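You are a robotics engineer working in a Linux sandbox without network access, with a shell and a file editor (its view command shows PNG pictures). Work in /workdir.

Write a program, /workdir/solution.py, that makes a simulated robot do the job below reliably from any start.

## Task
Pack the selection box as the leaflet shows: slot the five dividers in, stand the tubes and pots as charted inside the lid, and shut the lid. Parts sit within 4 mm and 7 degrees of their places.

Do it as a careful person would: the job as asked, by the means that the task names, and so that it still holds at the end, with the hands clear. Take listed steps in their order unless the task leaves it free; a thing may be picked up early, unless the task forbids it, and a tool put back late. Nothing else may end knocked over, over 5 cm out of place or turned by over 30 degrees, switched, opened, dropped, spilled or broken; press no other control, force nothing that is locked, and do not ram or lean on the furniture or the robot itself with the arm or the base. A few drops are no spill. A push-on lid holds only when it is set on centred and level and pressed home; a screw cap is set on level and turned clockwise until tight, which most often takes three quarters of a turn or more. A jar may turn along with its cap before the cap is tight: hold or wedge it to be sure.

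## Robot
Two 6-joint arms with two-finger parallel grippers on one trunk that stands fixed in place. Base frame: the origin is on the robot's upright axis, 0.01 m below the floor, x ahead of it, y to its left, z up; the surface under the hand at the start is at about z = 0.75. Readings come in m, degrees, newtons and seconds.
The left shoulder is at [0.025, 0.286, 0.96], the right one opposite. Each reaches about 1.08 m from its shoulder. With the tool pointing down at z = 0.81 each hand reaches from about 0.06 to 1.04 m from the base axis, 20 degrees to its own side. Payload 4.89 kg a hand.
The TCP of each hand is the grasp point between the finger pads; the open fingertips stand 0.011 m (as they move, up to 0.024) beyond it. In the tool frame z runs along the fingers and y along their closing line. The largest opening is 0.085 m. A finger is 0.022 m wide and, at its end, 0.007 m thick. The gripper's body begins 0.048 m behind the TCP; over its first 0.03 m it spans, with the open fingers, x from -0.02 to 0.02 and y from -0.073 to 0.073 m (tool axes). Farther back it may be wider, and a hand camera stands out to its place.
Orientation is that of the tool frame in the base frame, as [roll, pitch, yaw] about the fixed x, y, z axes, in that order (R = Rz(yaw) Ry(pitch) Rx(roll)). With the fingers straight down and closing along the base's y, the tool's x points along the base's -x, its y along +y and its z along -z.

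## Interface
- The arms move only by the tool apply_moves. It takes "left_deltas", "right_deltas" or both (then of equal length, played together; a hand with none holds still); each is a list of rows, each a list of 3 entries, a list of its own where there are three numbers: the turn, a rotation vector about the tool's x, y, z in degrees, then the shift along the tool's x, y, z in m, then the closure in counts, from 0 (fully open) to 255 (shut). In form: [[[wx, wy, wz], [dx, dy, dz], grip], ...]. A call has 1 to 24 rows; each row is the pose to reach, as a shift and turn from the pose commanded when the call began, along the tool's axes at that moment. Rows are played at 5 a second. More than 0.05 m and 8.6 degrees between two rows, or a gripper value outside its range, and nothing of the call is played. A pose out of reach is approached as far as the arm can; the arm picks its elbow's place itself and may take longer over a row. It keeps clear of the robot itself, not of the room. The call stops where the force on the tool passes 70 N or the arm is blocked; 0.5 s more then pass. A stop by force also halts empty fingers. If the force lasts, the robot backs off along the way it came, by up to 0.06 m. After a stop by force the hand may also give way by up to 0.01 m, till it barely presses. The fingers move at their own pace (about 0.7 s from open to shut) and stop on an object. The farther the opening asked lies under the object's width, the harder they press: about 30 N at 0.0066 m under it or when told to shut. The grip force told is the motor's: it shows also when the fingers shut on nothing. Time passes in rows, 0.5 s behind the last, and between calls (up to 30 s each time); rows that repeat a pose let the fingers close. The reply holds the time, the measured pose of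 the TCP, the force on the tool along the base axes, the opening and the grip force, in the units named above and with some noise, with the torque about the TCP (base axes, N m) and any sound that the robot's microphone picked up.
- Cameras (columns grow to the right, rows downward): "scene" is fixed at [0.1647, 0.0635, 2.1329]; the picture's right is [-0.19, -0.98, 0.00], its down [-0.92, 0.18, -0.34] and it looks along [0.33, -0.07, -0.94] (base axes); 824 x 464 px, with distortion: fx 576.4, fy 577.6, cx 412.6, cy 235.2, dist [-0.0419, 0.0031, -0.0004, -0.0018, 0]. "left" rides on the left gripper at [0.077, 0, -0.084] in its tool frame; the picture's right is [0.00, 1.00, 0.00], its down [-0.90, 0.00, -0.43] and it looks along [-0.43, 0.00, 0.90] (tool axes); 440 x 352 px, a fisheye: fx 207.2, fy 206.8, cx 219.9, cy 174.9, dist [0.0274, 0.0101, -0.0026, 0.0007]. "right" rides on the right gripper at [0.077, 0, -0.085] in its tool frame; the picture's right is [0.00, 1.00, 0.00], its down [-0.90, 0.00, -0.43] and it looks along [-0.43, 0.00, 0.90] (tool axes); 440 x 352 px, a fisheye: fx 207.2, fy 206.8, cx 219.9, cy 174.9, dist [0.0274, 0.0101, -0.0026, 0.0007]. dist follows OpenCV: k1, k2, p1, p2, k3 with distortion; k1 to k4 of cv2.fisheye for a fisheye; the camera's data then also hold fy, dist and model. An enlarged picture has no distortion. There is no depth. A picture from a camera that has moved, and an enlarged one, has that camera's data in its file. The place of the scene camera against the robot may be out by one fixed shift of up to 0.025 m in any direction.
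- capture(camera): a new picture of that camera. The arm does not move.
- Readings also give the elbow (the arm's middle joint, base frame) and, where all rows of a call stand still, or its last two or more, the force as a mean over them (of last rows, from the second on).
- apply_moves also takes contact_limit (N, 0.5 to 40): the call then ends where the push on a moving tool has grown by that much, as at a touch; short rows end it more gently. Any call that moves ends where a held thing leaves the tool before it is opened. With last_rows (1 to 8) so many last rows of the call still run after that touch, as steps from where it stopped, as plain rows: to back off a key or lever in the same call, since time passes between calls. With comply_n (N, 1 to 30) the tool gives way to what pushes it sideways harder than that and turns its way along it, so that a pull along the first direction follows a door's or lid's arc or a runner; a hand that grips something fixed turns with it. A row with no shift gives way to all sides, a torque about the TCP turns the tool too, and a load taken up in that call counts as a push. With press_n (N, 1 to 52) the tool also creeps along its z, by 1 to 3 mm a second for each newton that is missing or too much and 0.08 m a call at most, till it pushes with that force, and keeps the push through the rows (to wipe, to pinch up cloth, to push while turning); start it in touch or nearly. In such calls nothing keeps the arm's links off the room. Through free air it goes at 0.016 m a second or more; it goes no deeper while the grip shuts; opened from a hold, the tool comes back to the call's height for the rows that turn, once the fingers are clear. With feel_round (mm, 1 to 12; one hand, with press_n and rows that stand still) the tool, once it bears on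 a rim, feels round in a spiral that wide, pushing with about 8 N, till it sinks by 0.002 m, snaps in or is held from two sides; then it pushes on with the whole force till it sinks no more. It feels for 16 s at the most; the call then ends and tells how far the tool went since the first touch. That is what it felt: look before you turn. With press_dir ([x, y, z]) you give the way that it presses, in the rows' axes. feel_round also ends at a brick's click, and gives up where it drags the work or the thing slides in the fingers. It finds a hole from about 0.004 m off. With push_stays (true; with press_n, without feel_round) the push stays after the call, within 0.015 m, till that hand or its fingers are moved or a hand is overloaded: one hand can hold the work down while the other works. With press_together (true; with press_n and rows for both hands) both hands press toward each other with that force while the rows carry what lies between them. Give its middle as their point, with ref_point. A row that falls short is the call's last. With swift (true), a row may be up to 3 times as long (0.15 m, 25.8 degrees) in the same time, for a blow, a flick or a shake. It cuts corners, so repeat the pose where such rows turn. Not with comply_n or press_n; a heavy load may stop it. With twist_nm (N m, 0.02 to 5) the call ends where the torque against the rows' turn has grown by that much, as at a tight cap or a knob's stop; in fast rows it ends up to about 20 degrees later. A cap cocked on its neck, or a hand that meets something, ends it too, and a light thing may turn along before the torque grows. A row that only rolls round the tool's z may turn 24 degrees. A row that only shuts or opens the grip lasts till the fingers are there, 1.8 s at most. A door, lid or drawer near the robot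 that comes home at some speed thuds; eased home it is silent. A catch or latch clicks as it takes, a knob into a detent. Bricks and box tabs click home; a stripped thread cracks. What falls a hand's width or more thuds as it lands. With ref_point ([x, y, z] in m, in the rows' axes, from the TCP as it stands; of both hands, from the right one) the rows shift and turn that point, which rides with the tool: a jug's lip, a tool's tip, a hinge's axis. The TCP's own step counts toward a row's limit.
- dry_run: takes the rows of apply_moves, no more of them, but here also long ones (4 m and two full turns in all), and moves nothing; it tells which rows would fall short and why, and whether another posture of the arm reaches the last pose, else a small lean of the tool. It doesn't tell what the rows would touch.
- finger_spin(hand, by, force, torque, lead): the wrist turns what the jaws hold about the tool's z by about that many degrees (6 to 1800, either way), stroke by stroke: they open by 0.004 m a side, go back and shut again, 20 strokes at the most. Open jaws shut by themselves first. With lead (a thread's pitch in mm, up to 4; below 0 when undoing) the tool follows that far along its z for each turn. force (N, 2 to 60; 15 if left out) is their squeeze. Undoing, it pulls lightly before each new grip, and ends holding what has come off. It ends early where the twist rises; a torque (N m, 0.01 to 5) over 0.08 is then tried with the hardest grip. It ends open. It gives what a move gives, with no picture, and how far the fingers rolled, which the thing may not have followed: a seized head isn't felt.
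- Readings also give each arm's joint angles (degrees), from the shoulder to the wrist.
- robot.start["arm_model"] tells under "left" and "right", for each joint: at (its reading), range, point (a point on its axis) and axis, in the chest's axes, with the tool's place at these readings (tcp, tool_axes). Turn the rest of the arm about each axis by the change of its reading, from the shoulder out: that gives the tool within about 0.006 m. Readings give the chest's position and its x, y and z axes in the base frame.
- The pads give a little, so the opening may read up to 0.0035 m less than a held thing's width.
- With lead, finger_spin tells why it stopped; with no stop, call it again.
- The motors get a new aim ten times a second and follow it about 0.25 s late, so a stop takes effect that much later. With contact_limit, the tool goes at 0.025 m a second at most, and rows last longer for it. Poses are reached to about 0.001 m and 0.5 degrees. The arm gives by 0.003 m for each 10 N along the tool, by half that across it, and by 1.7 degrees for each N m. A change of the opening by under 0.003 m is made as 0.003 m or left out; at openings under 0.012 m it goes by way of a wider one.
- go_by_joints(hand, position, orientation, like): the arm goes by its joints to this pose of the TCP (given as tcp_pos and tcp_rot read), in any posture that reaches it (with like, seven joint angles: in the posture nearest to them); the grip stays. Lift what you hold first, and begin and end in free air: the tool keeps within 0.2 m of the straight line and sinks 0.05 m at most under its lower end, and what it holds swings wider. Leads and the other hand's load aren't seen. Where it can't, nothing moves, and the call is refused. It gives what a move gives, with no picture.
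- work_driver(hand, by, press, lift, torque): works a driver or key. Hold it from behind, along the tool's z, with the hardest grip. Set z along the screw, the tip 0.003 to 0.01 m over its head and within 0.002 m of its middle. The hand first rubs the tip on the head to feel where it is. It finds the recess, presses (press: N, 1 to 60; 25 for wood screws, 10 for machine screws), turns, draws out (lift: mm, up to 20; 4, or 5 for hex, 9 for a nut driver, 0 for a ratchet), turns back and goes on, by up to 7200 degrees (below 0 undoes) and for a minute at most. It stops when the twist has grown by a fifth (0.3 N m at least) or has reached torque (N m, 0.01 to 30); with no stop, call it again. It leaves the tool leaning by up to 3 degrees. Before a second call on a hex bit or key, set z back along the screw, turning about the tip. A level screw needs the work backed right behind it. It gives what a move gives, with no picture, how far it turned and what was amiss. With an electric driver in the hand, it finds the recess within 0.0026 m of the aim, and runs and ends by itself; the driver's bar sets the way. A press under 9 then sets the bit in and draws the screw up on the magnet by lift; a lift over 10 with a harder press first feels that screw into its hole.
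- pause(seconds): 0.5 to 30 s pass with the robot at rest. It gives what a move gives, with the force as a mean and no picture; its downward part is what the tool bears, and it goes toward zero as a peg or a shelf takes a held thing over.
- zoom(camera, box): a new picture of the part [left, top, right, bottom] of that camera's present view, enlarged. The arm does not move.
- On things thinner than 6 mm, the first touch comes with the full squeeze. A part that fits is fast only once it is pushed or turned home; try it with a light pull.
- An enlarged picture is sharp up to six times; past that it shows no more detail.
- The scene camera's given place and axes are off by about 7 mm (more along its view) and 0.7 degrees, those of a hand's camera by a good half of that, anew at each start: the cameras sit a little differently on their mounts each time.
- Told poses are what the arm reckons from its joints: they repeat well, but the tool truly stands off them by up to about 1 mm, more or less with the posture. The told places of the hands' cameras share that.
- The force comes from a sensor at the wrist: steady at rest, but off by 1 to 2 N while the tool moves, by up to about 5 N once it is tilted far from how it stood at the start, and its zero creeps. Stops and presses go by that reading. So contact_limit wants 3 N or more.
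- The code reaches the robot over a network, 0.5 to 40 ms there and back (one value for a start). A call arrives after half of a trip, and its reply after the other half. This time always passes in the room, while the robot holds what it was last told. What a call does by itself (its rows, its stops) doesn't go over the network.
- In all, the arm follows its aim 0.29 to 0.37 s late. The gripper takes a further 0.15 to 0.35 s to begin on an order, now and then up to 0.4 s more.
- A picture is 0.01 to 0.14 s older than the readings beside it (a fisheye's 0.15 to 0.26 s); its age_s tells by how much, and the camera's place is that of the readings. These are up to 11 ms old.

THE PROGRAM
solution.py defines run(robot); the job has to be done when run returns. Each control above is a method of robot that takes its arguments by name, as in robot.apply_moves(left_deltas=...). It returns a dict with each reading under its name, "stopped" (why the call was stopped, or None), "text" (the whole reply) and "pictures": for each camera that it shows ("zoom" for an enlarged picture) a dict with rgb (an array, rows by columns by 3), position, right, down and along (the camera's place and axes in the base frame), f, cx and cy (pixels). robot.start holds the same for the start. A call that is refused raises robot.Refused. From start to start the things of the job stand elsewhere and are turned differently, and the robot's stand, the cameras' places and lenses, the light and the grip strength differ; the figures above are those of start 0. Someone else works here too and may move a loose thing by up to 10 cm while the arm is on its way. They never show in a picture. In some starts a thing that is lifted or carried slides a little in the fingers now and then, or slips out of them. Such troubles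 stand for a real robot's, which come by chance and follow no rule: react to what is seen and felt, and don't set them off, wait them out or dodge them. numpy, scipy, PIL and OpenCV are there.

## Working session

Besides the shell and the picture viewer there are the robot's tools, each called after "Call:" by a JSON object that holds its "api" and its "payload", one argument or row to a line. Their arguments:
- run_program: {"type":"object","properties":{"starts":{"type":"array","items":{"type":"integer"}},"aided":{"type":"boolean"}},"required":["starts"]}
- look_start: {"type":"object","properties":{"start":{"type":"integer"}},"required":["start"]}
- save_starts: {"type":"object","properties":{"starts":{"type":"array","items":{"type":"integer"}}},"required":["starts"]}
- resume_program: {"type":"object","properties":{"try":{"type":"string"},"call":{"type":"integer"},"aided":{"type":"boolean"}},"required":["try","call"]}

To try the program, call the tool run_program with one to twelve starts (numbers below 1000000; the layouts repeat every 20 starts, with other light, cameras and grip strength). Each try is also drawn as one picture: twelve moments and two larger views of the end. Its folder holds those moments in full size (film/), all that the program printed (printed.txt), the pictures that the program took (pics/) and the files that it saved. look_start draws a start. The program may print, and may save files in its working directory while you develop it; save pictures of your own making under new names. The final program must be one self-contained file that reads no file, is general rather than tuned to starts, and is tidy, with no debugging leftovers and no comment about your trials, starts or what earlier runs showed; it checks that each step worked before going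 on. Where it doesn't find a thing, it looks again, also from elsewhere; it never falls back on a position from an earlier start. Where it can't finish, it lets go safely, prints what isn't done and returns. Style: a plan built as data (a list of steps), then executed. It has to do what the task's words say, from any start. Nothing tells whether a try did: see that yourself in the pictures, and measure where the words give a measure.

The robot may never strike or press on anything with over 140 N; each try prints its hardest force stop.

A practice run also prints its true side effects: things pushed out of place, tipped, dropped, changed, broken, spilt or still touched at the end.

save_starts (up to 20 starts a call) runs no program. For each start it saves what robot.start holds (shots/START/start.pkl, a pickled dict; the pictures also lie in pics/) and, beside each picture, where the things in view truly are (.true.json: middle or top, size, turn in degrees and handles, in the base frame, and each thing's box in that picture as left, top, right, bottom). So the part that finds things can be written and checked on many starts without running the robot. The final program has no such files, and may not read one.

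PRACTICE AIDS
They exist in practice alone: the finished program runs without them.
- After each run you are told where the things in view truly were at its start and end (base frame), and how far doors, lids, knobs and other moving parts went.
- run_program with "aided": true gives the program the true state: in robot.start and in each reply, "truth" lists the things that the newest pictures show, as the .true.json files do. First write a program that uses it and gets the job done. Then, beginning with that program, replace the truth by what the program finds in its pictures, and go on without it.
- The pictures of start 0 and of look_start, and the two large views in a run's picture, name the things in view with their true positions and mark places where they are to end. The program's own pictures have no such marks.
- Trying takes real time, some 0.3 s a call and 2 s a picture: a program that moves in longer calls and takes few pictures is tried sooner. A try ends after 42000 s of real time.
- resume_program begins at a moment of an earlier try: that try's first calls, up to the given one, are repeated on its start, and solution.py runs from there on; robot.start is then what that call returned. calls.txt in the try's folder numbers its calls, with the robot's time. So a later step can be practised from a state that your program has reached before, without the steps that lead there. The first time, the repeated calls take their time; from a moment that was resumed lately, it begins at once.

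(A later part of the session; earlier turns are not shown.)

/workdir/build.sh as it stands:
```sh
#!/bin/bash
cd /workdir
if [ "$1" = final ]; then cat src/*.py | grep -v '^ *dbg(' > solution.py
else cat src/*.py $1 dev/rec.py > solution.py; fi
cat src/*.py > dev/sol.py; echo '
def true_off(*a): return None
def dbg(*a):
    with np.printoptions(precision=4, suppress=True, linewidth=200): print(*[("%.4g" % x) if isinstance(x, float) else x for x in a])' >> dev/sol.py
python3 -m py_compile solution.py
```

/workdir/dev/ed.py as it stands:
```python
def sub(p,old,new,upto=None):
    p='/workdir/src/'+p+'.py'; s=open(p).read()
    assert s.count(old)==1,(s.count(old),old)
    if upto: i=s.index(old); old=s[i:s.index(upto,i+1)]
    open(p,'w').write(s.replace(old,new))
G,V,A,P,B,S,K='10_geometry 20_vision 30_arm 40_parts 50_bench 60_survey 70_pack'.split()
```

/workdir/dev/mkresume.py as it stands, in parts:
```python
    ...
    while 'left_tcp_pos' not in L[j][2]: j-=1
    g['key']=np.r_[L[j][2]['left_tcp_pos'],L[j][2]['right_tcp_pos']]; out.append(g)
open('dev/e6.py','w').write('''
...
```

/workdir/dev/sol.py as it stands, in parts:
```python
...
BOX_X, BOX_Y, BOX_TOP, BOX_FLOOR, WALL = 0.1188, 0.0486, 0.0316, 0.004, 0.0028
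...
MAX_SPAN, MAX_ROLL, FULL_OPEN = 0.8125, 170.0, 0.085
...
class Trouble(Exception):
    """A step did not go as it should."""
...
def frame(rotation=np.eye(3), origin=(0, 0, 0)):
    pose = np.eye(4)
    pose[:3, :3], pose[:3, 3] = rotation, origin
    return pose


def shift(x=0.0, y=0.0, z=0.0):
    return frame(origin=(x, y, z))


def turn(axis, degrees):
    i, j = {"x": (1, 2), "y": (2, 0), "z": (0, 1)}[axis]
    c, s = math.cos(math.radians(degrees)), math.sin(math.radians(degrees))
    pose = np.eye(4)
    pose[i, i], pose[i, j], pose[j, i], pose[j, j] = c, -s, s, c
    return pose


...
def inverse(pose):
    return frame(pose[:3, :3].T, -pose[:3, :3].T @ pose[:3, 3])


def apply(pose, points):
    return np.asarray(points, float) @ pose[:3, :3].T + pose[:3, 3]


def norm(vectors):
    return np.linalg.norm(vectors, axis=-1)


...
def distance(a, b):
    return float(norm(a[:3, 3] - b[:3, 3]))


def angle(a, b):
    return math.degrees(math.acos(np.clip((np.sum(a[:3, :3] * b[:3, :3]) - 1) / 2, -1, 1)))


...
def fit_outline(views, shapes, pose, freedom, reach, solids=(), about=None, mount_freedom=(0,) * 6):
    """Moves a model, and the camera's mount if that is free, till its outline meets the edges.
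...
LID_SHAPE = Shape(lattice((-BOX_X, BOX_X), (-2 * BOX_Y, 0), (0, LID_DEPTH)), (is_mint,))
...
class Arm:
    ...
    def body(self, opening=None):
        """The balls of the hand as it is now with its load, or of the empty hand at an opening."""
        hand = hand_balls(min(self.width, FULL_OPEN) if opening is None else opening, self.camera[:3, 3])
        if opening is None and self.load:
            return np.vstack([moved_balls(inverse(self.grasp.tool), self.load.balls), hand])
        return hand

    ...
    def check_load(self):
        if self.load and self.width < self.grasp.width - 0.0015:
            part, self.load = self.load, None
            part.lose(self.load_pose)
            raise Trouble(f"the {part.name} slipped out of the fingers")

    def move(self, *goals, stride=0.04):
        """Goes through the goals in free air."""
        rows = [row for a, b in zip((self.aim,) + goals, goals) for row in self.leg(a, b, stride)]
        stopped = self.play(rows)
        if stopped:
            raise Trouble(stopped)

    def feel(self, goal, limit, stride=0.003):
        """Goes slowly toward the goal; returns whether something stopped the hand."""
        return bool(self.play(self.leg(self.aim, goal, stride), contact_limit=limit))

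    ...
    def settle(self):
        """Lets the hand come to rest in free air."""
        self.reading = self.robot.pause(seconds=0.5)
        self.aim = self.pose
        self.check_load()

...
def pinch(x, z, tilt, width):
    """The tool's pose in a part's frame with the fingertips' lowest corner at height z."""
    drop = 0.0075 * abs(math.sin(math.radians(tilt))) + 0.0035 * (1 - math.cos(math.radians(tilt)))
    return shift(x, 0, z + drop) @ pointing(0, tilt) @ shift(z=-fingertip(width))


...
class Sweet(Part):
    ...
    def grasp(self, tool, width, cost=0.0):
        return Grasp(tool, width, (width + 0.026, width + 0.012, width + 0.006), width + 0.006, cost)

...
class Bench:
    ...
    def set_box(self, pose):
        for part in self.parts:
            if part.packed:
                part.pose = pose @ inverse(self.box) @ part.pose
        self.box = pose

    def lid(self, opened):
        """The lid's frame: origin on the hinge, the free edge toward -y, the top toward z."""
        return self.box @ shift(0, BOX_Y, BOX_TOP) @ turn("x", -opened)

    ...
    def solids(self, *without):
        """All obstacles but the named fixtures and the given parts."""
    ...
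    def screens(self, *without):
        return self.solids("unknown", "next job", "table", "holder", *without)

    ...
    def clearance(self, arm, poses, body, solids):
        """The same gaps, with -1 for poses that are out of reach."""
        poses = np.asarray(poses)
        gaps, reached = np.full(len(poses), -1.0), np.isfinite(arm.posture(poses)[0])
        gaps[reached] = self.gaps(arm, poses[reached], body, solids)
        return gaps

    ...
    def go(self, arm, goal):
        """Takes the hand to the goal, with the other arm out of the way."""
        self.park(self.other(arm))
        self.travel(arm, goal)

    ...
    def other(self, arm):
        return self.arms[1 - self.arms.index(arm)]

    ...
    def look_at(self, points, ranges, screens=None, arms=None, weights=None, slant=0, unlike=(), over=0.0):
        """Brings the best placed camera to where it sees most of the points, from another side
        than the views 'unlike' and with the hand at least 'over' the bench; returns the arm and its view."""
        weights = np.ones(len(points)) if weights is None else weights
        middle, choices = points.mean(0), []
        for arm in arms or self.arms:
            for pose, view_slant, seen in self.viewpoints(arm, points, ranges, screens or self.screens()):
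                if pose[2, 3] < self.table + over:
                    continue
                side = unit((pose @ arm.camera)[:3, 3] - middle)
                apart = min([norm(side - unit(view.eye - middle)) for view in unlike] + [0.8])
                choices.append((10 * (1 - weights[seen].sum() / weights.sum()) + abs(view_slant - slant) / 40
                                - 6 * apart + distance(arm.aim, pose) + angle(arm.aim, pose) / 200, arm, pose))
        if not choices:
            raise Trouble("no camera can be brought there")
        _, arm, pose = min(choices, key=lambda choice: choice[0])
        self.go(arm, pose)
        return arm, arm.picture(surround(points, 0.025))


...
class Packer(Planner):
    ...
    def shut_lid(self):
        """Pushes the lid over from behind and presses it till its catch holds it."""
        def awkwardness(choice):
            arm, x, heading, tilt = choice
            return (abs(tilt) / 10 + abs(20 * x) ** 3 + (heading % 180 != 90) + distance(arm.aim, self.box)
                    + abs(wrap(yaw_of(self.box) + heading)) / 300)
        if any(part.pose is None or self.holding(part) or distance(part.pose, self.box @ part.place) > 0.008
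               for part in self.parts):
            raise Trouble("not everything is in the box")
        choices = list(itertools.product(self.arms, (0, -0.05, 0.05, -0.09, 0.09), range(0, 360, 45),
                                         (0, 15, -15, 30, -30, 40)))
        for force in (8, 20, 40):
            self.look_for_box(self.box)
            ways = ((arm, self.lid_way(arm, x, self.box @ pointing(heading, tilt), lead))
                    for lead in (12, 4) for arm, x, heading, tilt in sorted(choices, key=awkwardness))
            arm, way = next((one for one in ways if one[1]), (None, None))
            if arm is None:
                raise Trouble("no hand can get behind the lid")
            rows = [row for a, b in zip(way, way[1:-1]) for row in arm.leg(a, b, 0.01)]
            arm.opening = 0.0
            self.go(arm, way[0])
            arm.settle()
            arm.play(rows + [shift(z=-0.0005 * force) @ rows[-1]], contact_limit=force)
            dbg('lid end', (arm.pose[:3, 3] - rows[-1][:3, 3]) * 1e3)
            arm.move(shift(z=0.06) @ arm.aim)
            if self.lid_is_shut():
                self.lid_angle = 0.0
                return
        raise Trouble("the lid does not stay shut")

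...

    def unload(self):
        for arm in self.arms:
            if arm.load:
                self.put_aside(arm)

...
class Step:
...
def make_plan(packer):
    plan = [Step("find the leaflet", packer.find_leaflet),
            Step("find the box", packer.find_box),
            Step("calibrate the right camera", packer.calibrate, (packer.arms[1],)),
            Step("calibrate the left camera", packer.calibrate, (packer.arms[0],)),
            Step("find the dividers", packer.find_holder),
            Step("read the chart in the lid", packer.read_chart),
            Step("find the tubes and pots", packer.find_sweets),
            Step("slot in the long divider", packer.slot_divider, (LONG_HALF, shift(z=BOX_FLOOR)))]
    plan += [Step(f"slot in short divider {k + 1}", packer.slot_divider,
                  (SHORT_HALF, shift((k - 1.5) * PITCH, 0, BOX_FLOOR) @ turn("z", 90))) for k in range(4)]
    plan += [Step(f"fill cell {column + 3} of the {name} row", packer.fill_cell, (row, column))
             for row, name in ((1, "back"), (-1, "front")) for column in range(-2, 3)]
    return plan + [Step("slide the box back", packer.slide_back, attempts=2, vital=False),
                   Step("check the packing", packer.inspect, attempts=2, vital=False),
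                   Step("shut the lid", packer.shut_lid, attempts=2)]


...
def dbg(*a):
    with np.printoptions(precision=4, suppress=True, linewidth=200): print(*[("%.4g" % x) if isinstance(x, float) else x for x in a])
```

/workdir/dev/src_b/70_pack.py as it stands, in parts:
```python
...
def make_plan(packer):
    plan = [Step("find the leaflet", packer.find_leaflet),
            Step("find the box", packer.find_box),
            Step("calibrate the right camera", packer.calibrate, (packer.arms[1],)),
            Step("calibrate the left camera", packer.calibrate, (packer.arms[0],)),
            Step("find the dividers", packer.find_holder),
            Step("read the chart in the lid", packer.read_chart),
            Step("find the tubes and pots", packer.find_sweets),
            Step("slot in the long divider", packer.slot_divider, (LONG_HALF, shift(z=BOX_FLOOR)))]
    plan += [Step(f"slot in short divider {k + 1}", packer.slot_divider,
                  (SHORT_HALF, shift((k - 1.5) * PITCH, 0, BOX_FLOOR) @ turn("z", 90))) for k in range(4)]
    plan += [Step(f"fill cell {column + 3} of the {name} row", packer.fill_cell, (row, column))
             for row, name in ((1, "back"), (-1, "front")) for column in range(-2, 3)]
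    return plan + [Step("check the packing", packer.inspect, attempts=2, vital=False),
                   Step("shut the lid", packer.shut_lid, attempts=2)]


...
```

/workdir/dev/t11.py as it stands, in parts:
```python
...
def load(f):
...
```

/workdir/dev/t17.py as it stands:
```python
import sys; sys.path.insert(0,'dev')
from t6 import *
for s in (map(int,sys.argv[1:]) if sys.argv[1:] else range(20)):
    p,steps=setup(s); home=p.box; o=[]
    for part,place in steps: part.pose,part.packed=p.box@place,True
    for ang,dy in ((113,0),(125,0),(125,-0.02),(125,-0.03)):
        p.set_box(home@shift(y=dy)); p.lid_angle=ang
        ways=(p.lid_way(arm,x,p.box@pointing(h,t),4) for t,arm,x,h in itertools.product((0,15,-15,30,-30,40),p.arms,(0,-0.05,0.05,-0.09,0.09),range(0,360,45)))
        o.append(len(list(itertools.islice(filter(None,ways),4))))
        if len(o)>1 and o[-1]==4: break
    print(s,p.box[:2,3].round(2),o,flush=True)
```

```bash
cd /workdir && python3 - <<'E'
import sys; sys.path.insert(0,'dev')
from ed import *
sub(K,'for lead in (12, 4)','for lead in (12, 5)')
sub(K,'''    def unload(self):''','''    def slide_back(self):
        """Slides the shut box back with the open fingers if it was eased aside to get under its lid."""
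        if distance(self.box, self.home) < 0.02:
            return
        touch, clear = (shift(y=-BOX_Y - gap) @ turn("z", 90) @ pinch(0, 0.014, 15, FULL_OPEN) for gap in (0.011, 0.02))
        way = [shift(z=0.06) @ self.box @ clear, self.box @ clear]
        able = [arm for arm in self.arms if self.clearance(arm, way, arm.body(FULL_OPEN), self.solids()).min() > 0.003]
        if not able:
            raise Trouble("no hand can get in front of the box")
        arm = min(able, key=lambda one: distance(one.aim, self.box))
        arm.opening = FULL_OPEN
        self.go(arm, way[0])
        arm.settle()
        if not arm.feel(way[1], 5):
            arm.feel(self.home @ touch, 10)
        arm.move(shift(z=0.06) @ arm.aim @ inverse(touch) @ clear, stride=0.015)
        self.set_box(self.home)
        outline = apply(self.lid(0), LID_SHAPE.corners)
        _, view = self.look_at(outline, (0.33, 0.4), self.screens("lid", "box", *self.parts))
        dbg('SLID', fit_outline([view], [LID_SHAPE], self.lid(0), (0.01, 0.01, 0, 0, 0, 4), 0.02).share)
        if fit_outline([view], [LID_SHAPE], self.lid(0), (0.01, 0.01, 0, 0, 0, 4), 0.02).share < 0.4:
            raise Trouble("the box has not gone back")

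    def unload(self):''')
sub(K,'''    return plan + [Step("slide the box back", packer.slide_back, attempts=2, vital=False),
                   Step("check the packing", packer.inspect, attempts=2, vital=False),
                   Step("shut the lid", packer.shut_lid, attempts=2)]''','''    return plan + [Step("check the packing", packer.inspect, attempts=2, vital=False),
                   Step("shut the lid", packer.shut_lid, attempts=2),
                   Step("slide the box back", packer.slide_back, attempts=1, vital=False)]''')
E
sed -i 's/pointing(h,t),4)/pointing(h,t),5)/' dev/t17.py; ./build.sh dev/e6.py; python3 dev/t17.py 1 9 11
```

```text
1 [ 0.78 -0.07] [4, 4]
9 [ 0.75 -0.04] [4, 4]
11 [0.77 0.11] [4, 4]
```

Call:
{"api": "resume_program", "payload": {
  "try": "041_start181",
  "call": 490,
  "aided": true
}}

```text
start 181: the program ran to its end; ended at 1098 s after 77 calls; force stops 0; side effects: none; picture: runs/044_start181/film.png
truly, at the start (base frame, m): selection box middle [0.779, -0.068, 0.76], turned -94.0 degrees; long divider middle [0.821, 0.214, 0.766], turned -84.0 degrees; short divider middle [0.723, 0.266, 0.766], turned 6.0 degrees; short divider middle [0.727, 0.226, 0.766], turned 6.0 degrees; short divider middle [0.731, 0.185, 0.766], turned 6.0 degrees; short divider middle [0.735, 0.144, 0.766], turned 6.0 degrees; green straw tube middle [0.845, -0.368, 0.766], turned -123.0 degrees; purple straw tube middle [0.649, -0.255, 0.766], turned 81.0 degrees; red straw tube middle [0.844, -0.258, 0.766], turned -89.0 degrees; orange straw tube middle [0.608, -0.327, 0.766], turned -92.0 degrees; yellow straw tube middle [0.924, -0.097, 0.766], turned 116.0 degrees; red sherbet pot middle [0.953, -0.163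, 0.765], turned -124.0 degrees; orange sherbet pot middle [0.895, 0.095, 0.765], turned -71.0 degrees; yellow sherbet pot middle [0.992, -0.305, 0.765], turned -71.0 degrees; purple sherbet pot middle [0.653, -0.004, 0.765], turned -83.0 degrees; divider holder middle [0.759, 0.208, 0.752], turned -84.0 degrees
truly, at the end (base frame, m): selection box middle [0.778, -0.072, 0.76], turned -94.0 degrees; long divider middle [0.777, -0.072, 0.762], turned -94.0 degrees; short divider middle [0.783, -0.001, 0.762], turned -4.0 degrees; short divider middle [0.779, -0.048, 0.762], turned -4.0 degrees; green straw tube middle [0.807, 0.021, 0.77], turned -66.0 degrees; purple straw tube middle [0.804, -0.026, 0.77], turned 78.0 degrees; red straw tube middle [0.801, -0.073, 0.77], turned -110.0 degrees; red sherbet pot middle [0.76, 0.024, 0.769], turned -112.0 degrees; orange sherbet pot middle [0.757, -0.024, 0.769], turned -43.0 degrees; yellow sherbet pot middle [0.754, -0.07, 0.769], turned -75.0 degrees; green sherbet pot middle [0.75, -0.117, 0.769], turned -47.0 degrees; purple sherbet pot middle [0.745, -0.163, 0.769], turned -92.0 degrees
The box is packed and shut.
```

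Call:
{"api": "resume_program", "payload": {
  "try": "039_start178",
  "call": 437,
  "aided": true
}}

```text
start 178: the program ran to its end; ended at 835 s after 29 calls; force stops 0; side effects: none; picture: runs/045_start178/film.png
truly, at the start (base frame, m): selection box middle [0.723, 0.232, 0.752], turned -82.0 degrees; long divider middle [0.744, 0.489, 0.758], turned -109.0 degrees; short divider middle [0.678, 0.577, 0.758], turned -19.0 degrees; short divider middle [0.664, 0.539, 0.758], turned -19.0 degrees; short divider middle [0.651, 0.5, 0.758], turned -19.0 degrees; short divider middle [0.637, 0.461, 0.758], turned -19.0 degrees; green straw tube middle [0.577, -0.03, 0.758], turned 15.0 degrees; red straw tube middle [0.9, 0.057, 0.758], turned 26.0 degrees; orange straw tube middle [1.058, 0.114, 0.758], turned -136.0 degrees; yellow straw tube middle [0.604, 0.248, 0.758], turned 12.0 degrees; red sherbet pot middle [0.665, -0.014, 0.758], turned -100.0 degrees; orange sherbet pot middle [0.822, 0.005, 0.758], turned -146.0 degrees; yellow sherbet pot middle [0.802, 0.074, 0.758], turned 75.0 degrees; green sherbet pot middle [0.577, 0.182, 0.758], turned 90.0 degrees; purple sherbet pot middle [0.859, -0.07, 0.758], turned -13.0 degrees; divider holder middle [0.686, 0.51, 0.744], turned -109.0 degrees
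truly, at the end (base frame, m): selection box middle [0.722, 0.238, 0.752], turned -82.0 degrees; long divider middle [0.722, 0.238, 0.754], turned -82.0 degrees; short divider middle [0.712, 0.308, 0.754], turned 8.0 degrees; short divider middle [0.718, 0.262, 0.754], turned 8.0 degrees; short divider middle [0.725, 0.215, 0.754], turned 8.0 degrees; short divider middle [0.732, 0.168, 0.754], turned 8.0 degrees; green straw tube middle [0.73, 0.336, 0.762], turned 9.0 degrees; purple straw tube middle [0.738, 0.289, 0.762], turned 111.0 degrees; red straw tube middle [0.745, 0.241, 0.762], turned 19.0 degrees; orange straw tube middle [0.751, 0.195, 0.762], turned -145.0 degrees; yellow straw tube middle [0.756, 0.148, 0.762], turned 19.0 degrees; red sherbet pot middle [0.684, 0.328, 0.762], turned -91.0 degrees; orange sherbet pot middle [0.691, 0.281, 0.762], turned -154.0 degrees; yellow sherbet pot middle [0.698, 0.235, 0.762], turned 99.0 degrees; green sherbet pot middle [0.704, 0.189, 0.762], turned 97.0 degrees; purple sherbet pot middle [0.71, 0.142, 0.762], turned -6.0 degrees
truly, parts that move: selection box lid turns from 0 (shut) to 112 (open) degrees: 112 at the start, 112 to 125 on the way, 125 at the end
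The box is packed and shut.
```

```bash
cd /workdir && grep -hE "\] (lid |SLID|INSPECT)" runs/044_start181/log.txt runs/045_start178/log.txt | cut -c1-120; python3 dev/ev.py runs/043_start199 | cut -c1-110; python3 - <<'E'
import cv2,glob,numpy as np
ims=[]
for d in ('044_start181','045_start178','043_start199'):
    f=sorted(glob.glob(f'/workdir/runs/{d}/pics/*.png'),key=lambda f:int(f.split('/')[-1].split('_')[0]))[-1]
    ims.append(cv2.resize(cv2.imread(f),(380,380),interpolation=cv2.INTER_AREA))
cv2.imwrite('/tmp/m.png',np.hstack(ims))
E
```

```text
[6] lid 112.9 0.9153 108
[20] lid 125 0.9392 139
[57] INSPECT [0.6, 1.0, 0.4, 0.2, 0.9, 0.5, 0.4, 0.7, 0.6, 0.1]
[60] lid 124.9 0.9464 106
[64] lid end [ 0.7165 -0.3926  1.8611]
[68] lid shut? 33 1
[76] SLID 0.4875
[6] INSPECT [0.4, 0.5, 0.7, 1.0, 0.9, 0.5, 0.3, 0.2, 0.9, 0.3]
[9] lid 125.2 0.927 127
[16] lid end [ 1.4546 -0.3818  2.1877]
[20] lid shut? 33 1
[28] SLID 0.4625
== runs/043_start199
  17 LOCATE purple tube 724.7 89.43 TRUE [-0.2 -0.4  0.9] tilt 89
  27 ASIDE purple tube [ 0.502  -0.13    0.7545] 90 9.934
  50 LOCATE purple tube 923.5 89.09 TRUE [-0.5 -0.4  0.2] tilt 89
  59 ASIDE purple tube [0.54 0.03 0.74] 0 45.89
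  262 cpu 58.91
```

View /tmp/m.png

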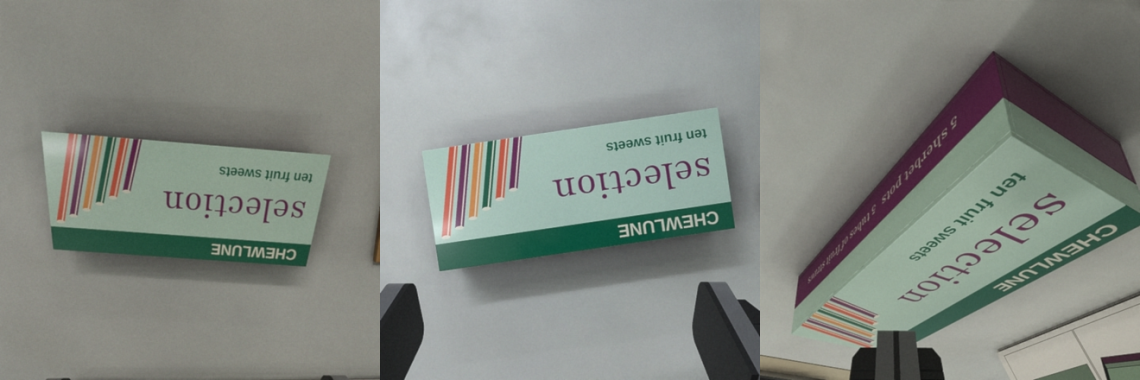

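```bash
cd /workdir && python3 - <<'E'
import sys; sys.path.insert(0,'dev')
from ed import *
sub(K,'''0.02).share < 0.4:
            raise Trouble("the box has not''','''0.02).share < 0.25:
            raise Trouble("the box has not''')
from views import *
L=pickle.load(open('runs/041_start181/rec.pkl','rb')); last=None
for i in range(502,720):
    n,k,r=L[i]
    if 'right_gripper_width' not in r: continue
    t=[t for t in r.get('truth') or [] if 'green sherbet' in t['name']]
    P=frame(Rotation.from_euler('xyz',r['right_tcp_rot'],degrees=True).as_matrix(),r['right_tcp_pos'])
    loc=(apply(inverse(P),t[0]['centre'])*1e3).round() if t else None
    s=(r['right_gripper_width'],r['right_finger_force'])
    if last is None or abs(s[0]-last[0])>0.0005 or abs(s[1]-last[1])>4 or (t and norm(loc-lloc)>2.5): print(i,n,s,loc,t and t[0].get('tilt'),(r['stopped'] or '')[:60]); last=s; lloc=loc if t else lloc
E
```

```text
502 apply_moves (0.0324, 19.1) [ 9.  0. 35.] 0 
527 apply_moves (0.032, 18.7) [ 7.  2. 36.] 23 
621 apply_moves (0.032, 18.8) [ 4.  2. 37.] 20 
627 apply_moves (0.0317, 17.2) [ 4.  1. 40.] 18 
645 apply_moves (0.0304, 15.3) [ 4.  0. 43.] 17 
687 apply_moves (0.0304, 19.8) [ 5.  0. 44.] 41 
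717 apply_moves (0.0245, 0.1) [ 263. -294.  960.] 99 stopped in row 13 (right hand): the held thing left the tool
718 apply_moves (0.0245, 0.1) [-874. -395.  900.] 86 
719 apply_moves (0.0245, 0.1) [214. 997. 813.] 86 
```

```bash
cd /workdir && python3 - <<'E'
import sys,glob,pickle,numpy as np
# width read by empty fingers less the opening asked, and the same while holding
out=[]
for d in sorted(glob.glob('/workdir/runs/041_*'))[:8]+sorted(glob.glob('/workdir/runs/03[5-8]_*')):
    L=pickle.load(open(d+'/rec.pkl','rb')); cmd={}
    for n,k,r in L:
        for s in ('left','right'):
            if n=='apply_moves' and isinstance(k,dict) and k.get(s+'_deltas') is not None:
                try: cmd[s]=k[s+'_deltas'][-1][2]
                except Exception: pass
            if n=='pause' and s in cmd:
                o=np.interp(cmd[s],(0,60,110,160,200,255),(0.085,0.0653,0.0484,0.0312,0.0185,0))
                out.append((o,r[s+'_gripper_width']-o,r[s+'_finger_force']))
a=np.array(out); print(a.shape)
if len(a):
  for lo,hi in ((0,.001),(.015,.027),(.027,.04)):
    b=a[(a[:,0]>=lo)&(a[:,0]<hi)]; v,c=np.unique((b[:,1]*2e3).round()/2,return_counts=True); print(lo,dict(zip(v.tolist(),c.tolist())))
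E
```

```text
(2371, 3)
0 {0.0: 20, 2.5: 123}
0.015 {-0.5: 2, 0.0: 109, 0.5: 11, 4.5: 2, 5.5: 2, 6.0: 20, 7.0: 5, 7.5: 94, 8.0: 251, 8.5: 12}
0.027 {0.0: 383, 0.5: 249, 1.0: 44, 1.5: 1, 8.0: 1, 8.5: 1}
```

```bash
cd /workdir && python3 - <<'E'
import sys; sys.path.insert(0,'dev')
from ed import *
sub(A,'''        if self.load and self.width < self.grasp.width - 0.0015:''','''        """Gives the load up once the fingers have gone most of the way to the opening asked."""
        if self.load and self.width < 0.6 * self.opening + 0.4 * self.grasp.width:''')
sub(B,'''        for arm in arms or self.arms:
            for pose, view_slant''','''        for arm in arms or self.arms:
            parks_a_load = self.other(arm).load is not None
            for pose, view_slant''')
sub(B,'''                choices.append((10 * (1 - weights[seen].sum() / weights.sum()) + abs(view_slant - slant) / 40
                                - 6 * apart + distance(arm.aim, pose) + angle(arm.aim, pose) / 200, arm, pose))''',
'''                cost = (10 * (1 - weights[seen].sum() / weights.sum()) + abs(view_slant - slant) / 40 - 6 * apart
                        + distance(arm.aim, pose) + angle(arm.aim, pose) / 200 + 3 * parks_a_load)
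                choices.append((cost, arm, pose))''')
E
./build.sh && echo built
```

```text
built
```

Call:
{"api": "run_program", "payload": {
  "starts": [121,123,124,126,127,128,129,133,198],
  "aided": true
}}

```text
start 121: the program ran to its end; ended at 769 s after 443 calls; force stops 0; side effects: none; picture: runs/046_start121/film.png
truly, at the start (base frame, m): selection box middle [0.779, -0.068, 0.759], turned -94.0 degrees; long divider middle [0.821, 0.214, 0.765], turned -84.0 degrees; short divider middle [0.723, 0.266, 0.765], turned 6.0 degrees; short divider middle [0.727, 0.226, 0.765], turned 6.0 degrees; short divider middle [0.731, 0.185, 0.765], turned 6.0 degrees; short divider middle [0.735, 0.144, 0.765], turned 6.0 degrees; green straw tube middle [0.845, -0.368, 0.765], turned -123.0 degrees; purple straw tube middle [0.649, -0.255, 0.765], turned 81.0 degrees; red straw tube middle [0.844, -0.258, 0.765], turned -89.0 degrees; orange straw tube middle [0.608, -0.327, 0.765], turned -92.0 degrees; yellow straw tube middle [0.924, -0.097, 0.765], turned 116.0 degrees; red sherbet pot middle [0.953, -0.163, 0.764], turned -124.0 degrees; orange sherbet pot middle [0.895, 0.095, 0.764], turned -71.0 degrees; yellow sherbet pot middle [0.992, -0.305, 0.764], turned -71.0 degrees; purple sherbet pot middle [0.653, -0.004, 0.764], turned -83.0 degrees; powder hopper middle [0.814, -0.485, 0.78], turned 0.0 degrees
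truly, at the end (base frame, m): selection box middle [0.778, -0.077, 0.759], turned -95.0 degrees; long divider middle [0.778, -0.077, 0.761], turned -94.0 degrees; short divider middle [0.783, -0.006, 0.761], turned -4.0 degrees; short divider middle [0.78, -0.053, 0.761], turned -5.0 degrees; short divider middle [0.777, -0.1, 0.761], turned -5.0 degrees; short divider middle [0.773, -0.147, 0.761], turned -5.0 degrees; green straw tube middle [0.809, 0.015, 0.769], turned -67.0 degrees; purple straw tube middle [0.806, -0.031, 0.769], turned 77.0 degrees; red straw tube middle [0.802, -0.078, 0.769], turned -109.0 degrees; orange straw tube middle [0.798, -0.126, 0.769], turned -97.0 degrees; orange sherbet pot middle [0.759, -0.028, 0.768], turned -77.0 degrees; yellow sherbet pot middle [0.754, -0.076, 0.768], turned -75.0 degrees; purple sherbet pot middle [0.748, -0.169, 0.768], turned -74.0 degrees
truly, parts that move: selection box lid turns from 0 (shut) to 112 (open) degrees: 112 at the start, -0 to 125 on the way, -0 at the end
The box is packed and shut.

start 123: the program ran to its end; ended at 726 s after 427 calls; force stops 0; side effects: none; picture: runs/046_start123/film.png
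truly, at the start (base frame, m): selection box middle [0.627, -0.108, 0.765], turned 3.0 degrees; long divider middle [0.664, 0.139, 0.771], turned -64.0 degrees; short divider middle [0.554, 0.153, 0.771], turned 26.0 degrees; short divider middle [0.572, 0.117, 0.771], turned 26.0 degrees; short divider middle [0.591, 0.08, 0.771], turned 26.0 degrees; short divider middle [0.609, 0.043, 0.771], turned 26.0 degrees; green straw tube middle [0.57, -0.193, 0.771], turned -89.0 degrees; purple straw tube middle [0.764, 0.091, 0.771], turned 180.0 degrees; red straw tube middle [0.834, -0.294, 0.771], turned -168.0 degrees; orange straw tube middle [0.788, -0.206, 0.771], turned -19.0 degrees; yellow straw tube middle [0.887, -0.048, 0.771], turned -90.0 degrees; red sherbet pot middle [0.649, -0.367, 0.77], turned 158.0 degrees; orange sherbet pot middle [0.68, -0.224, 0.77], turned -35.0 degrees; yellow sherbet pot middle [0.587, -0.311, 0.77], turned 95.0 degrees; green sherbet pot middle [0.794, -0.397, 0.77], turned 162.0 degrees; purple sherbet pot middle [0.855, -0.173, 0.77], turned -115.0 degrees
truly, at the end (base frame, m): selection box middle [0.628, -0.107, 0.765], turned 3.0 degrees; long divider middle [0.628, -0.107, 0.767], turned 3.0 degrees; short divider middle [0.558, -0.111, 0.767], turned 93.0 degrees; short divider middle [0.605, -0.108, 0.767], turned 93.0 degrees; short divider middle [0.652, -0.106, 0.767], turned 93.0 degrees; short divider middle [0.698, -0.104, 0.767], turned 93.0 degrees; green straw tube middle [0.533, -0.088, 0.775], turned -85.0 degrees; purple straw tube middle [0.58, -0.085, 0.775], turned -177.0 degrees; red straw tube middle [0.627, -0.083, 0.775], turned -165.0 degrees; orange straw tube middle [0.674, -0.081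, 0.775], turned -16.0 degrees; yellow straw tube middle [0.721, -0.079, 0.775], turned -83.0 degrees; red sherbet pot middle [0.535, -0.135, 0.774], turned 160.0 degrees; orange sherbet pot middle [0.581, -0.133, 0.774], turned -32.0 degrees; yellow sherbet pot middle [0.629, -0.131, 0.774], turned 98.0 degrees; green sherbet pot middle [0.675, -0.128, 0.774], turned 150.0 degrees
The box is packed and shut.

start 124: the program ran to its end; ended at 716 s after 375 calls; force stops 0; side effects: none; picture: runs/046_start124/film.png
truly, at the start (base frame, m): selection box middle [0.497, 0.032, 0.747], turned -1.0 degrees; long divider middle [0.716, 0.283, 0.753], turned -63.0 degrees; short divider middle [0.606, 0.295, 0.753], turned 27.0 degrees; short divider middle [0.625, 0.259, 0.753], turned 27.0 degrees; short divider middle [0.644, 0.223, 0.753], turned 27.0 degrees; short divider middle [0.662, 0.186, 0.753], turned 27.0 degrees; green straw tube middle [0.614, -0.132, 0.753], turned -76.0 degrees; purple straw tube middle [0.837, -0.226, 0.753], turned 83.0 degrees; red straw tube middle [0.746, -0.204, 0.753], turned -165.0 degrees; orange straw tube middle [0.534, -0.346, 0.753], turned 107.0 degrees; yellow straw tube middle [0.531, -0.192, 0.753], turned 159.0 degrees; red sherbet pot middle [0.67, -0.179, 0.753], turned -73.0 degrees; orange sherbet pot middle [0.924, -0.207, 0.753], turned 64.0 degrees; yellow sherbet pot middle [0.696, -0.008, 0.753], turned 121.0 degrees; green sherbet pot middle [0.818, -0.104, 0.753], turned -122.0 degrees; purple sherbet pot middle [0.718, -0.083, 0.753], turned 7.0 degrees
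truly, at the end (base frame, m): selection box middle [0.498, 0.033, 0.747], turned -2.0 degrees; long divider middle [0.498, 0.033, 0.749], turned -2.0 degrees; short divider middle [0.428, 0.035, 0.749], turned 89.0 degrees; short divider middle [0.475, 0.033, 0.749], turned 88.0 degrees; short divider middle [0.629, 0.245, 0.745], turned 23.0 degrees; short divider middle [0.522, 0.032, 0.749], turned 89.0 degrees; green straw tube middle [0.614, -0.132, 0.753], turned -76.0 degrees; purple straw tube middle [0.837, -0.226, 0.753], turned 83.0 degrees; red straw tube middle [0.746, -0.204, 0.753], turned -165.0 degrees; orange straw tube middle [0.534, -0.346, 0.753], turned 107.0 degrees; yellow straw tube middle [0.531, -0.192, 0.753], turned 159.0 degrees; red sherbet pot middle [0.67, -0.179, 0.753], turned -73.0 degrees; orange sherbet pot middle [0.924, -0.207, 0.753], turned 64.0 degrees; yellow sherbet pot middle [0.696, -0.008, 0.753], turned 121.0 degrees; green sherbet pot middle [0.818, -0.104, 0.753], turned -122.0 degrees; purple sherbet pot middle [0.718, -0.083, 0.753], turned 7.0 degrees
slot in short divider 3: the short divider slipped out of the fingers
slot in short divider 4: the short divider slipped out of the fingers
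slot in short divider 4: the fingers missed the short divider
slot in short divider 4: the fingers missed the short divider
slot in short divider 4: the fingers missed the short divider
slot in short divider 4: the fingers missed the short divider
slot in short divider 4: the fingers missed the short divider
slot in short divider 4: the fingers missed the short divider
slot in short divider 4: the fingers missed the short divider
slot in short divider 4: the fingers missed the short divider
slot in short divider 4: the fingers missed the short divider
Not done: slot in short divider 4; fill cell 1 of the back row; fill cell 2 of the back row; fill cell 3 of the back row; fill cell 4 of the back row; fill cell 5 of the back row; fill cell 1 of the front row; fill cell 2 of the front row; fill cell 3 of the front row; fill cell 4 of the front row; fill cell 5 of the front row; check the packing; shut the lid; slide the box back

start 126: the program ran to its end; ended at 637 s after 398 calls; force stops 0; side effects: none; picture: runs/046_start126/film.png
truly, at the start (base frame, m): selection box middle [0.622, 0.04, 0.753], turned 95.0 degrees; long divider middle [0.709, 0.317, 0.759], turned -88.0 degrees; short divider middle [0.615, 0.375, 0.759], turned 2.0 degrees; short divider middle [0.616, 0.334, 0.759], turned 2.0 degrees; short divider middle [0.618, 0.293, 0.759], turned 2.0 degrees; short divider middle [0.619, 0.252, 0.759], turned 2.0 degrees; green straw tube middle [0.759, 0.081, 0.759], turned 18.0 degrees; purple straw tube middle [0.664, -0.223, 0.759], turned -103.0 degrees; red straw tube middle [0.84, 0.027, 0.759], turned 32.0 degrees; orange straw tube middle [0.73, -0.294, 0.759], turned -142.0 degrees; yellow straw tube middle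 [0.663, -0.299, 0.759], turned 111.0 degrees; red sherbet pot middle [0.832, -0.27, 0.759], turned -103.0 degrees; orange sherbet pot middle [0.556, -0.22, 0.759], turned 64.0 degrees; yellow sherbet pot middle [0.725, -0.078, 0.759], turned -14.0 degrees; green sherbet pot middle [0.771, -0.137, 0.759], turned -117.0 degrees; purple sherbet pot middle [0.462, -0.046, 0.759], turned -176.0 degrees
truly, at the end (base frame, m): selection box middle [0.622, 0.04, 0.753], turned 94.0 degrees; long divider middle [0.622, 0.04, 0.755], turned -85.0 degrees; short divider middle [0.627, -0.03, 0.755], turned 5.0 degrees; short divider middle [0.623, 0.017, 0.755], turned 5.0 degrees; short divider middle [0.619, 0.064, 0.755], turned 4.0 degrees; short divider middle [0.616, 0.11, 0.755], turned 4.0 degrees; green straw tube middle [0.606, -0.055, 0.763], turned 22.0 degrees; purple straw tube middle [0.602, -0.009, 0.763], turned -98.0 degrees; red straw tube middle [0.598, 0.038, 0.763], turned 51.0 degrees; orange straw tube middle [0.595, 0.085, 0.763], turned -152.0 degrees; yellow straw tube middle [0.591, 0.131, 0.763], turned 86.0 degrees; red sherbet pot middle [0.653, -0.051, 0.763], turned -98.0 degrees; orange sherbet pot middle [0.649, -0.005, 0.763], turned 70.0 degrees; yellow sherbet pot middle [0.646, 0.042, 0.763], turned -9.0 degrees; green sherbet pot middle [0.642, 0.089, 0.763], turned -111.0 degrees; purple sherbet pot middle [0.637, 0.135, 0.763], turned 158.0 degrees
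The box is packed and shut.

start 127: the program ran to its end; ended at 702 s after 410 calls; force stops 0; side effects: none; picture: runs/046_start127/film.png
truly, at the start (base frame, m): selection box middle [0.741, 0.078, 0.748], turned -76.0 degrees; long divider middle [0.734, 0.396, 0.754], turned -48.0 degrees; short divider middle [0.625, 0.38, 0.754], turned 42.0 degrees; short divider middle [0.653, 0.349, 0.754], turned 42.0 degrees; short divider middle [0.68, 0.319, 0.754], turned 42.0 degrees; short divider middle [0.708, 0.289, 0.754], turned 42.0 degrees; green straw tube middle [0.739, -0.255, 0.754], turned -80.0 degrees; purple straw tube middle [0.968, 0.051, 0.754], turned -138.0 degrees; red straw tube middle [0.812, -0.184, 0.754], turned -161.0 degrees; orange straw tube middle [0.718, -0.102, 0.754], turned 133.0 degrees; yellow straw tube middle [0.916, -0.039, 0.754], turned 127.0 degrees; red sherbet pot middle [0.66, -0.097, 0.753], turned -88.0 degrees; orange sherbet pot middle [0.871, 0.057, 0.753], turned 27.0 degrees; yellow sherbet pot middle [1.016, -0.083, 0.753], turned -92.0 degrees; green sherbet pot middle [0.636, 0.072, 0.753], turned 79.0 degrees; purple sherbet pot middle [0.856, -0.133, 0.753], turned 79.0 degrees
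truly, at the end (base frame, m): selection box middle [0.742, 0.077, 0.748], turned -77.0 degrees; long divider middle [0.742, 0.077, 0.75], turned -77.0 degrees; short divider middle [0.726, 0.145, 0.75], turned 13.0 degrees; short divider middle [0.737, 0.099, 0.75], turned 13.0 degrees; short divider middle [0.748, 0.054, 0.75], turned 13.0 degrees; short divider middle [0.759, 0.009, 0.75], turned 13.0 degrees; green straw tube middle [0.744, 0.173, 0.758], turned -141.0 degrees; red straw tube middle [0.765, 0.083, 0.758], turned -162.0 degrees; orange straw tube middle [0.776, 0.037, 0.758], turned 132.0 degrees; red sherbet pot middle [0.698, 0.162, 0.757], turned -89.0 degrees; yellow sherbet pot middle [0.72, 0.072, 0.757], turned -63.0 degrees; green sherbet pot middle [0.73, 0.026, 0.757], turned 77.0 degrees; purple sherbet pot middle [0.742, -0.02, 0.757], turned 77.0 degrees; teal t-shirt middle [0.542, 0.755, 0.734], its own corners (two of the hem, then the upper outer ends) [[0.338, 0.512, 0.733], [0.244, 0.865, 0.734], [0.595, 1.053, 0.734], [0.736, 0.522, 0.734]], the middle of its top edge [0.759, 0.813, 0.733], 100% lying open
The box is packed and shut.

start 128: the program ran to its end; ended at 646 s after 395 calls; force stops 0; side effects: none; picture: runs/046_start128/film.png
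truly, at the start (base frame, m): selection box middle [0.715, 0.085, 0.757], turned 53.0 degrees; long divider middle [0.896, 0.349, 0.763], turned -104.0 degrees; short divider middle [0.821, 0.431, 0.763], turned -14.0 degrees; short divider middle [0.812, 0.391, 0.763], turned -14.0 degrees; short divider middle [0.802, 0.351, 0.763], turned -14.0 degrees; short divider middle [0.793, 0.311, 0.763], turned -14.0 degrees; green straw tube middle [0.697, -0.139, 0.763], turned -140.0 degrees; purple straw tube middle [0.978, -0.187, 0.763], turned 177.0 degrees; red straw tube middle [0.977, -0.239, 0.763], turned 177.0 degrees; orange straw tube middle [0.755, -0.159, 0.763], turned 20.0 degrees; yellow straw tube middle [0.783, -0.214, 0.763], turned -104.0 degrees; red sherbet pot middle [0.589, -0.1, 0.762], turned -173.0 degrees; orange sherbet pot middle [0.602, -0.243, 0.762], turned -124.0 degrees; yellow sherbet pot middle [0.859, -0.154, 0.762], turned 170.0 degrees; green sherbet pot middle [0.89, -0.09, 0.762], turned -33.0 degrees; purple sherbet pot middle [0.865, -0.007, 0.762], turned -105.0 degrees
truly, at the end (base frame, m): selection box middle [0.715, 0.085, 0.757], turned 53.0 degrees; long divider middle [0.715, 0.085, 0.759], turned -127.0 degrees; short divider middle [0.672, 0.029, 0.759], turned -37.0 degrees; short divider middle [0.7, 0.067, 0.759], turned -37.0 degrees; short divider middle [0.728, 0.104, 0.759], turned -37.0 degrees; short divider middle [0.756, 0.142, 0.759], turned -37.0 degrees; green straw tube middle [0.639, 0.024, 0.767], turned -146.0 degrees; orange straw tube middle [0.724, 0.136, 0.767], turned 13.0 degrees; yellow straw tube middle [0.751, 0.174, 0.767], turned -111.0 degrees; red sherbet pot middle [0.677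, -0.003, 0.766], turned -179.0 degrees; orange sherbet pot middle [0.706, 0.034, 0.766], turned -131.0 degrees; yellow sherbet pot middle [0.734, 0.072, 0.766], turned 164.0 degrees; green sherbet pot middle [0.762, 0.108, 0.766], turned -40.0 degrees
The box is packed and shut.

start 129: the program ran to its end; ended at 664 s after 414 calls; force stops 0; side effects: none; picture: runs/046_start129/film.png
truly, at the start (base frame, m): selection box middle [0.753, -0.045, 0.749], turned -87.0 degrees; long divider middle [0.792, 0.224, 0.755], turned -89.0 degrees; short divider middle [0.699, 0.284, 0.755], turned 1.0 degrees; short divider middle [0.699, 0.243, 0.755], turned 1.0 degrees; short divider middle [0.7, 0.202, 0.755], turned 1.0 degrees; short divider middle [0.7, 0.161, 0.755], turned 1.0 degrees; green straw tube middle [0.916, -0.297, 0.755], turned 115.0 degrees; purple straw tube middle [0.548, -0.317, 0.755], turned 8.0 degrees; red straw tube middle [0.543, -0.001, 0.755], turned 141.0 degrees; orange straw tube middle [0.648, -0.178, 0.755], turned -149.0 degrees; yellow straw tube middle [0.658, -0.268, 0.755], turned -26.0 degrees; red sherbet pot middle [0.943, -0.182, 0.754], turned -76.0 degrees; orange sherbet pot middle [0.57, -0.154, 0.754], turned 54.0 degrees; yellow sherbet pot middle [0.821, -0.223, 0.754], turned 77.0 degrees; green sherbet pot middle [0.729, -0.227, 0.754], turned -17.0 degrees; purple sherbet pot middle [0.827, -0.283, 0.754], turned 62.0 degrees
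truly, at the end (base frame, m): selection box middle [0.753, -0.046, 0.749], turned -87.0 degrees; long divider middle [0.753, -0.046, 0.751], turned -87.0 degrees; short divider middle [0.75, 0.024, 0.751], turned 3.0 degrees; short divider middle [0.752, -0.023, 0.751], turned 3.0 degrees; short divider middle [0.754, -0.07, 0.751], turned 3.0 degrees; short divider middle [0.757, -0.117, 0.751], turned 3.0 degrees; green straw tube middle [0.772, 0.049, 0.759], turned 118.0 degrees; purple straw tube middle [0.775, 0.001, 0.759], turned -4.0 degrees; red straw tube middle [0.777, -0.045, 0.759], turned 144.0 degrees; orange straw tube middle [0.779, -0.093, 0.759], turned -146.0 degrees; yellow straw tube middle [0.782, -0.14, 0.759], turned -24.0 degrees; red sherbet pot middle [0.726, 0.047, 0.758], turned -88.0 degrees; orange sherbet pot middle [0.727, -0.001, 0.758], turned 58.0 degrees; yellow sherbet pot middle [0.729, -0.048, 0.758], turned 64.0 degrees; green sherbet pot middle [0.732, -0.094, 0.758], turned -14.0 degrees; purple sherbet pot middle [0.734, -0.14, 0.758], turned 65.0 degrees
fill cell 5 of the back row: the fingers missed the yellow tube
The box is packed and shut.

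start 133: the program ran to its end; ended at 845 s after 479 calls; force stops 0; side effects: none; picture: runs/046_start133/film.png
truly, at the start (base frame, m): selection box middle [0.81, -0.246, 0.762], turned 83.0 degrees; long divider middle [0.902, 0.038, 0.768], turned -125.0 degrees; short divider middle [0.863, 0.142, 0.768], turned -35.0 degrees; short divider middle [0.839, 0.108, 0.768], turned -35.0 degrees; short divider middle [0.815, 0.075, 0.768], turned -35.0 degrees; short divider middle [0.791, 0.041, 0.768], turned -35.0 degrees; green straw tube middle [0.76, -0.44, 0.768], turned 163.0 degrees; purple straw tube middle [0.497, -0.233, 0.768], turned 32.0 degrees; red straw tube middle [0.446, -0.433, 0.768], turned 106.0 degrees; orange straw tube middle [0.47, -0.366, 0.768], turned 156.0 degrees; yellow straw tube middle [0.706, -0.486, 0.768], turned 59.0 degrees; red sherbet pot middle [0.635, -0.268, 0.768], turned -47.0 degrees; orange sherbet pot middle [0.692, -0.188, 0.768], turned 8.0 degrees; yellow sherbet pot middle [0.659, -0.351, 0.768], turned -77.0 degrees; green sherbet pot middle [0.827, -0.428, 0.768], turned -65.0 degrees; purple sherbet pot middle [0.61, -0.08, 0.768], turned 161.0 degrees
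truly, at the end (base frame, m): selection box middle [0.81, -0.246, 0.762], turned 83.0 degrees; long divider middle [0.81, -0.246, 0.764], turned -97.0 degrees; short divider middle [0.802, -0.316, 0.764], turned -7.0 degrees; short divider middle [0.807, -0.269, 0.764], turned 173.0 degrees; short divider middle [0.818, -0.176, 0.764], turned 173.0 degrees; short divider middle [0.813, -0.223, 0.764], turned -7.0 degrees; green straw tube middle [0.775, -0.337, 0.772], turned 161.0 degrees; purple straw tube middle [0.781, -0.29, 0.772], turned 26.0 degrees; red straw tube middle [0.786, -0.243, 0.772], turned 85.0 degrees; orange straw tube middle [0.792, -0.197, 0.772], turned 149.0 degrees; yellow straw tube middle [0.798, -0.15, 0.772], turned 52.0 degrees; red sherbet pot middle [0.822, -0.342, 0.772], turned -53.0 degrees; orange sherbet pot middle [0.828, -0.296, 0.772], turned 46.0 degrees; yellow sherbet pot middle [0.835, -0.25, 0.772], turned -117.0 degrees; green sherbet pot middle [0.839, -0.202, 0.772], turned -73.0 degrees; purple sherbet pot middle [0.844, -0.156, 0.772], turned 154.0 degrees
slot in short divider 3: the short divider slipped out of the fingers
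The box is packed and shut.

start 198: the program ran to its end; ended at 705 s after 426 calls; force stops 0; side effects: none; picture: runs/046_start198/film.png
truly, at the start (base frame, m): selection box middle [0.723, 0.232, 0.765], turned -82.0 degrees; long divider middle [0.744, 0.489, 0.771], turned -109.0 degrees; short divider middle [0.678, 0.577, 0.771], turned -19.0 degrees; short divider middle [0.664, 0.539, 0.771], turned -19.0 degrees; short divider middle [0.651, 0.5, 0.771], turned -19.0 degrees; short divider middle [0.637, 0.461, 0.771], turned -19.0 degrees; green straw tube middle [0.577, -0.03, 0.771], turned 15.0 degrees; red straw tube middle [0.9, 0.057, 0.771], turned 26.0 degrees; orange straw tube middle [1.058, 0.114, 0.771], turned -136.0 degrees; yellow straw tube middle [0.604, 0.248, 0.771], turned 12.0 degrees; red sherbet pot middle [0.665, -0.014, 0.77], turned -100.0 degrees; orange sherbet pot middle [0.822, 0.005, 0.77], turned -146.0 degrees; yellow sherbet pot middle [0.802, 0.074, 0.77], turned 75.0 degrees; green sherbet pot middle [0.577, 0.182, 0.77], turned 90.0 degrees; purple sherbet pot middle [0.859, -0.07, 0.77], turned -13.0 degrees; selection box lid middle [0.805, 0.244, 0.819], turned to 112.0 degrees (shut 0.0, open 112.0)
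truly, at the end (base frame, m): selection box middle [0.724, 0.231, 0.765], turned -81.0 degrees; long divider middle [0.724, 0.231, 0.767], turned -81.0 degrees; short divider middle [0.714, 0.3, 0.767], turned 9.0 degrees; short divider middle [0.72, 0.254, 0.767], turned 8.0 degrees; short divider middle [0.728, 0.208, 0.767], turned 9.0 degrees; short divider middle [0.735, 0.161, 0.767], turned 9.0 degrees; green straw tube middle [0.733, 0.327, 0.775], turned 9.0 degrees; orange straw tube middle [0.754, 0.188, 0.775], turned -142.0 degrees; yellow straw tube middle [0.761, 0.141, 0.775], turned 5.0 degrees; red sherbet pot middle [0.688, 0.32, 0.774], turned -105.0 degrees; orange sherbet pot middle [0.695, 0.275, 0.774], turned -152.0 degrees; yellow sherbet pot middle [0.701, 0.229, 0.774], turned 66.0 degrees; green sherbet pot middle [0.708, 0.182, 0.774], turned 85.0 degrees; purple sherbet pot middle [0.716, 0.135, 0.774], turned -5.0 degrees; teal t-shirt middle [0.504, 0.875, 0.751], its own corners (two of the hem, then the upper outer ends) [[0.294, 0.638, 0.751], [0.209, 0.992, 0.752], [0.564, 1.172, 0.752], [0.691, 0.638, 0.752]], the middle of its top edge [0.722, 0.927, 0.751], 100% lying open
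truly, parts that move: selection box lid turns from 0 (shut) to 112 (open) degrees: 112 at the start, -0 to 112.8 on the way, -0 at the end
fill cell 3 of the back row: the fingers missed the red tube
The box is packed and shut.
```

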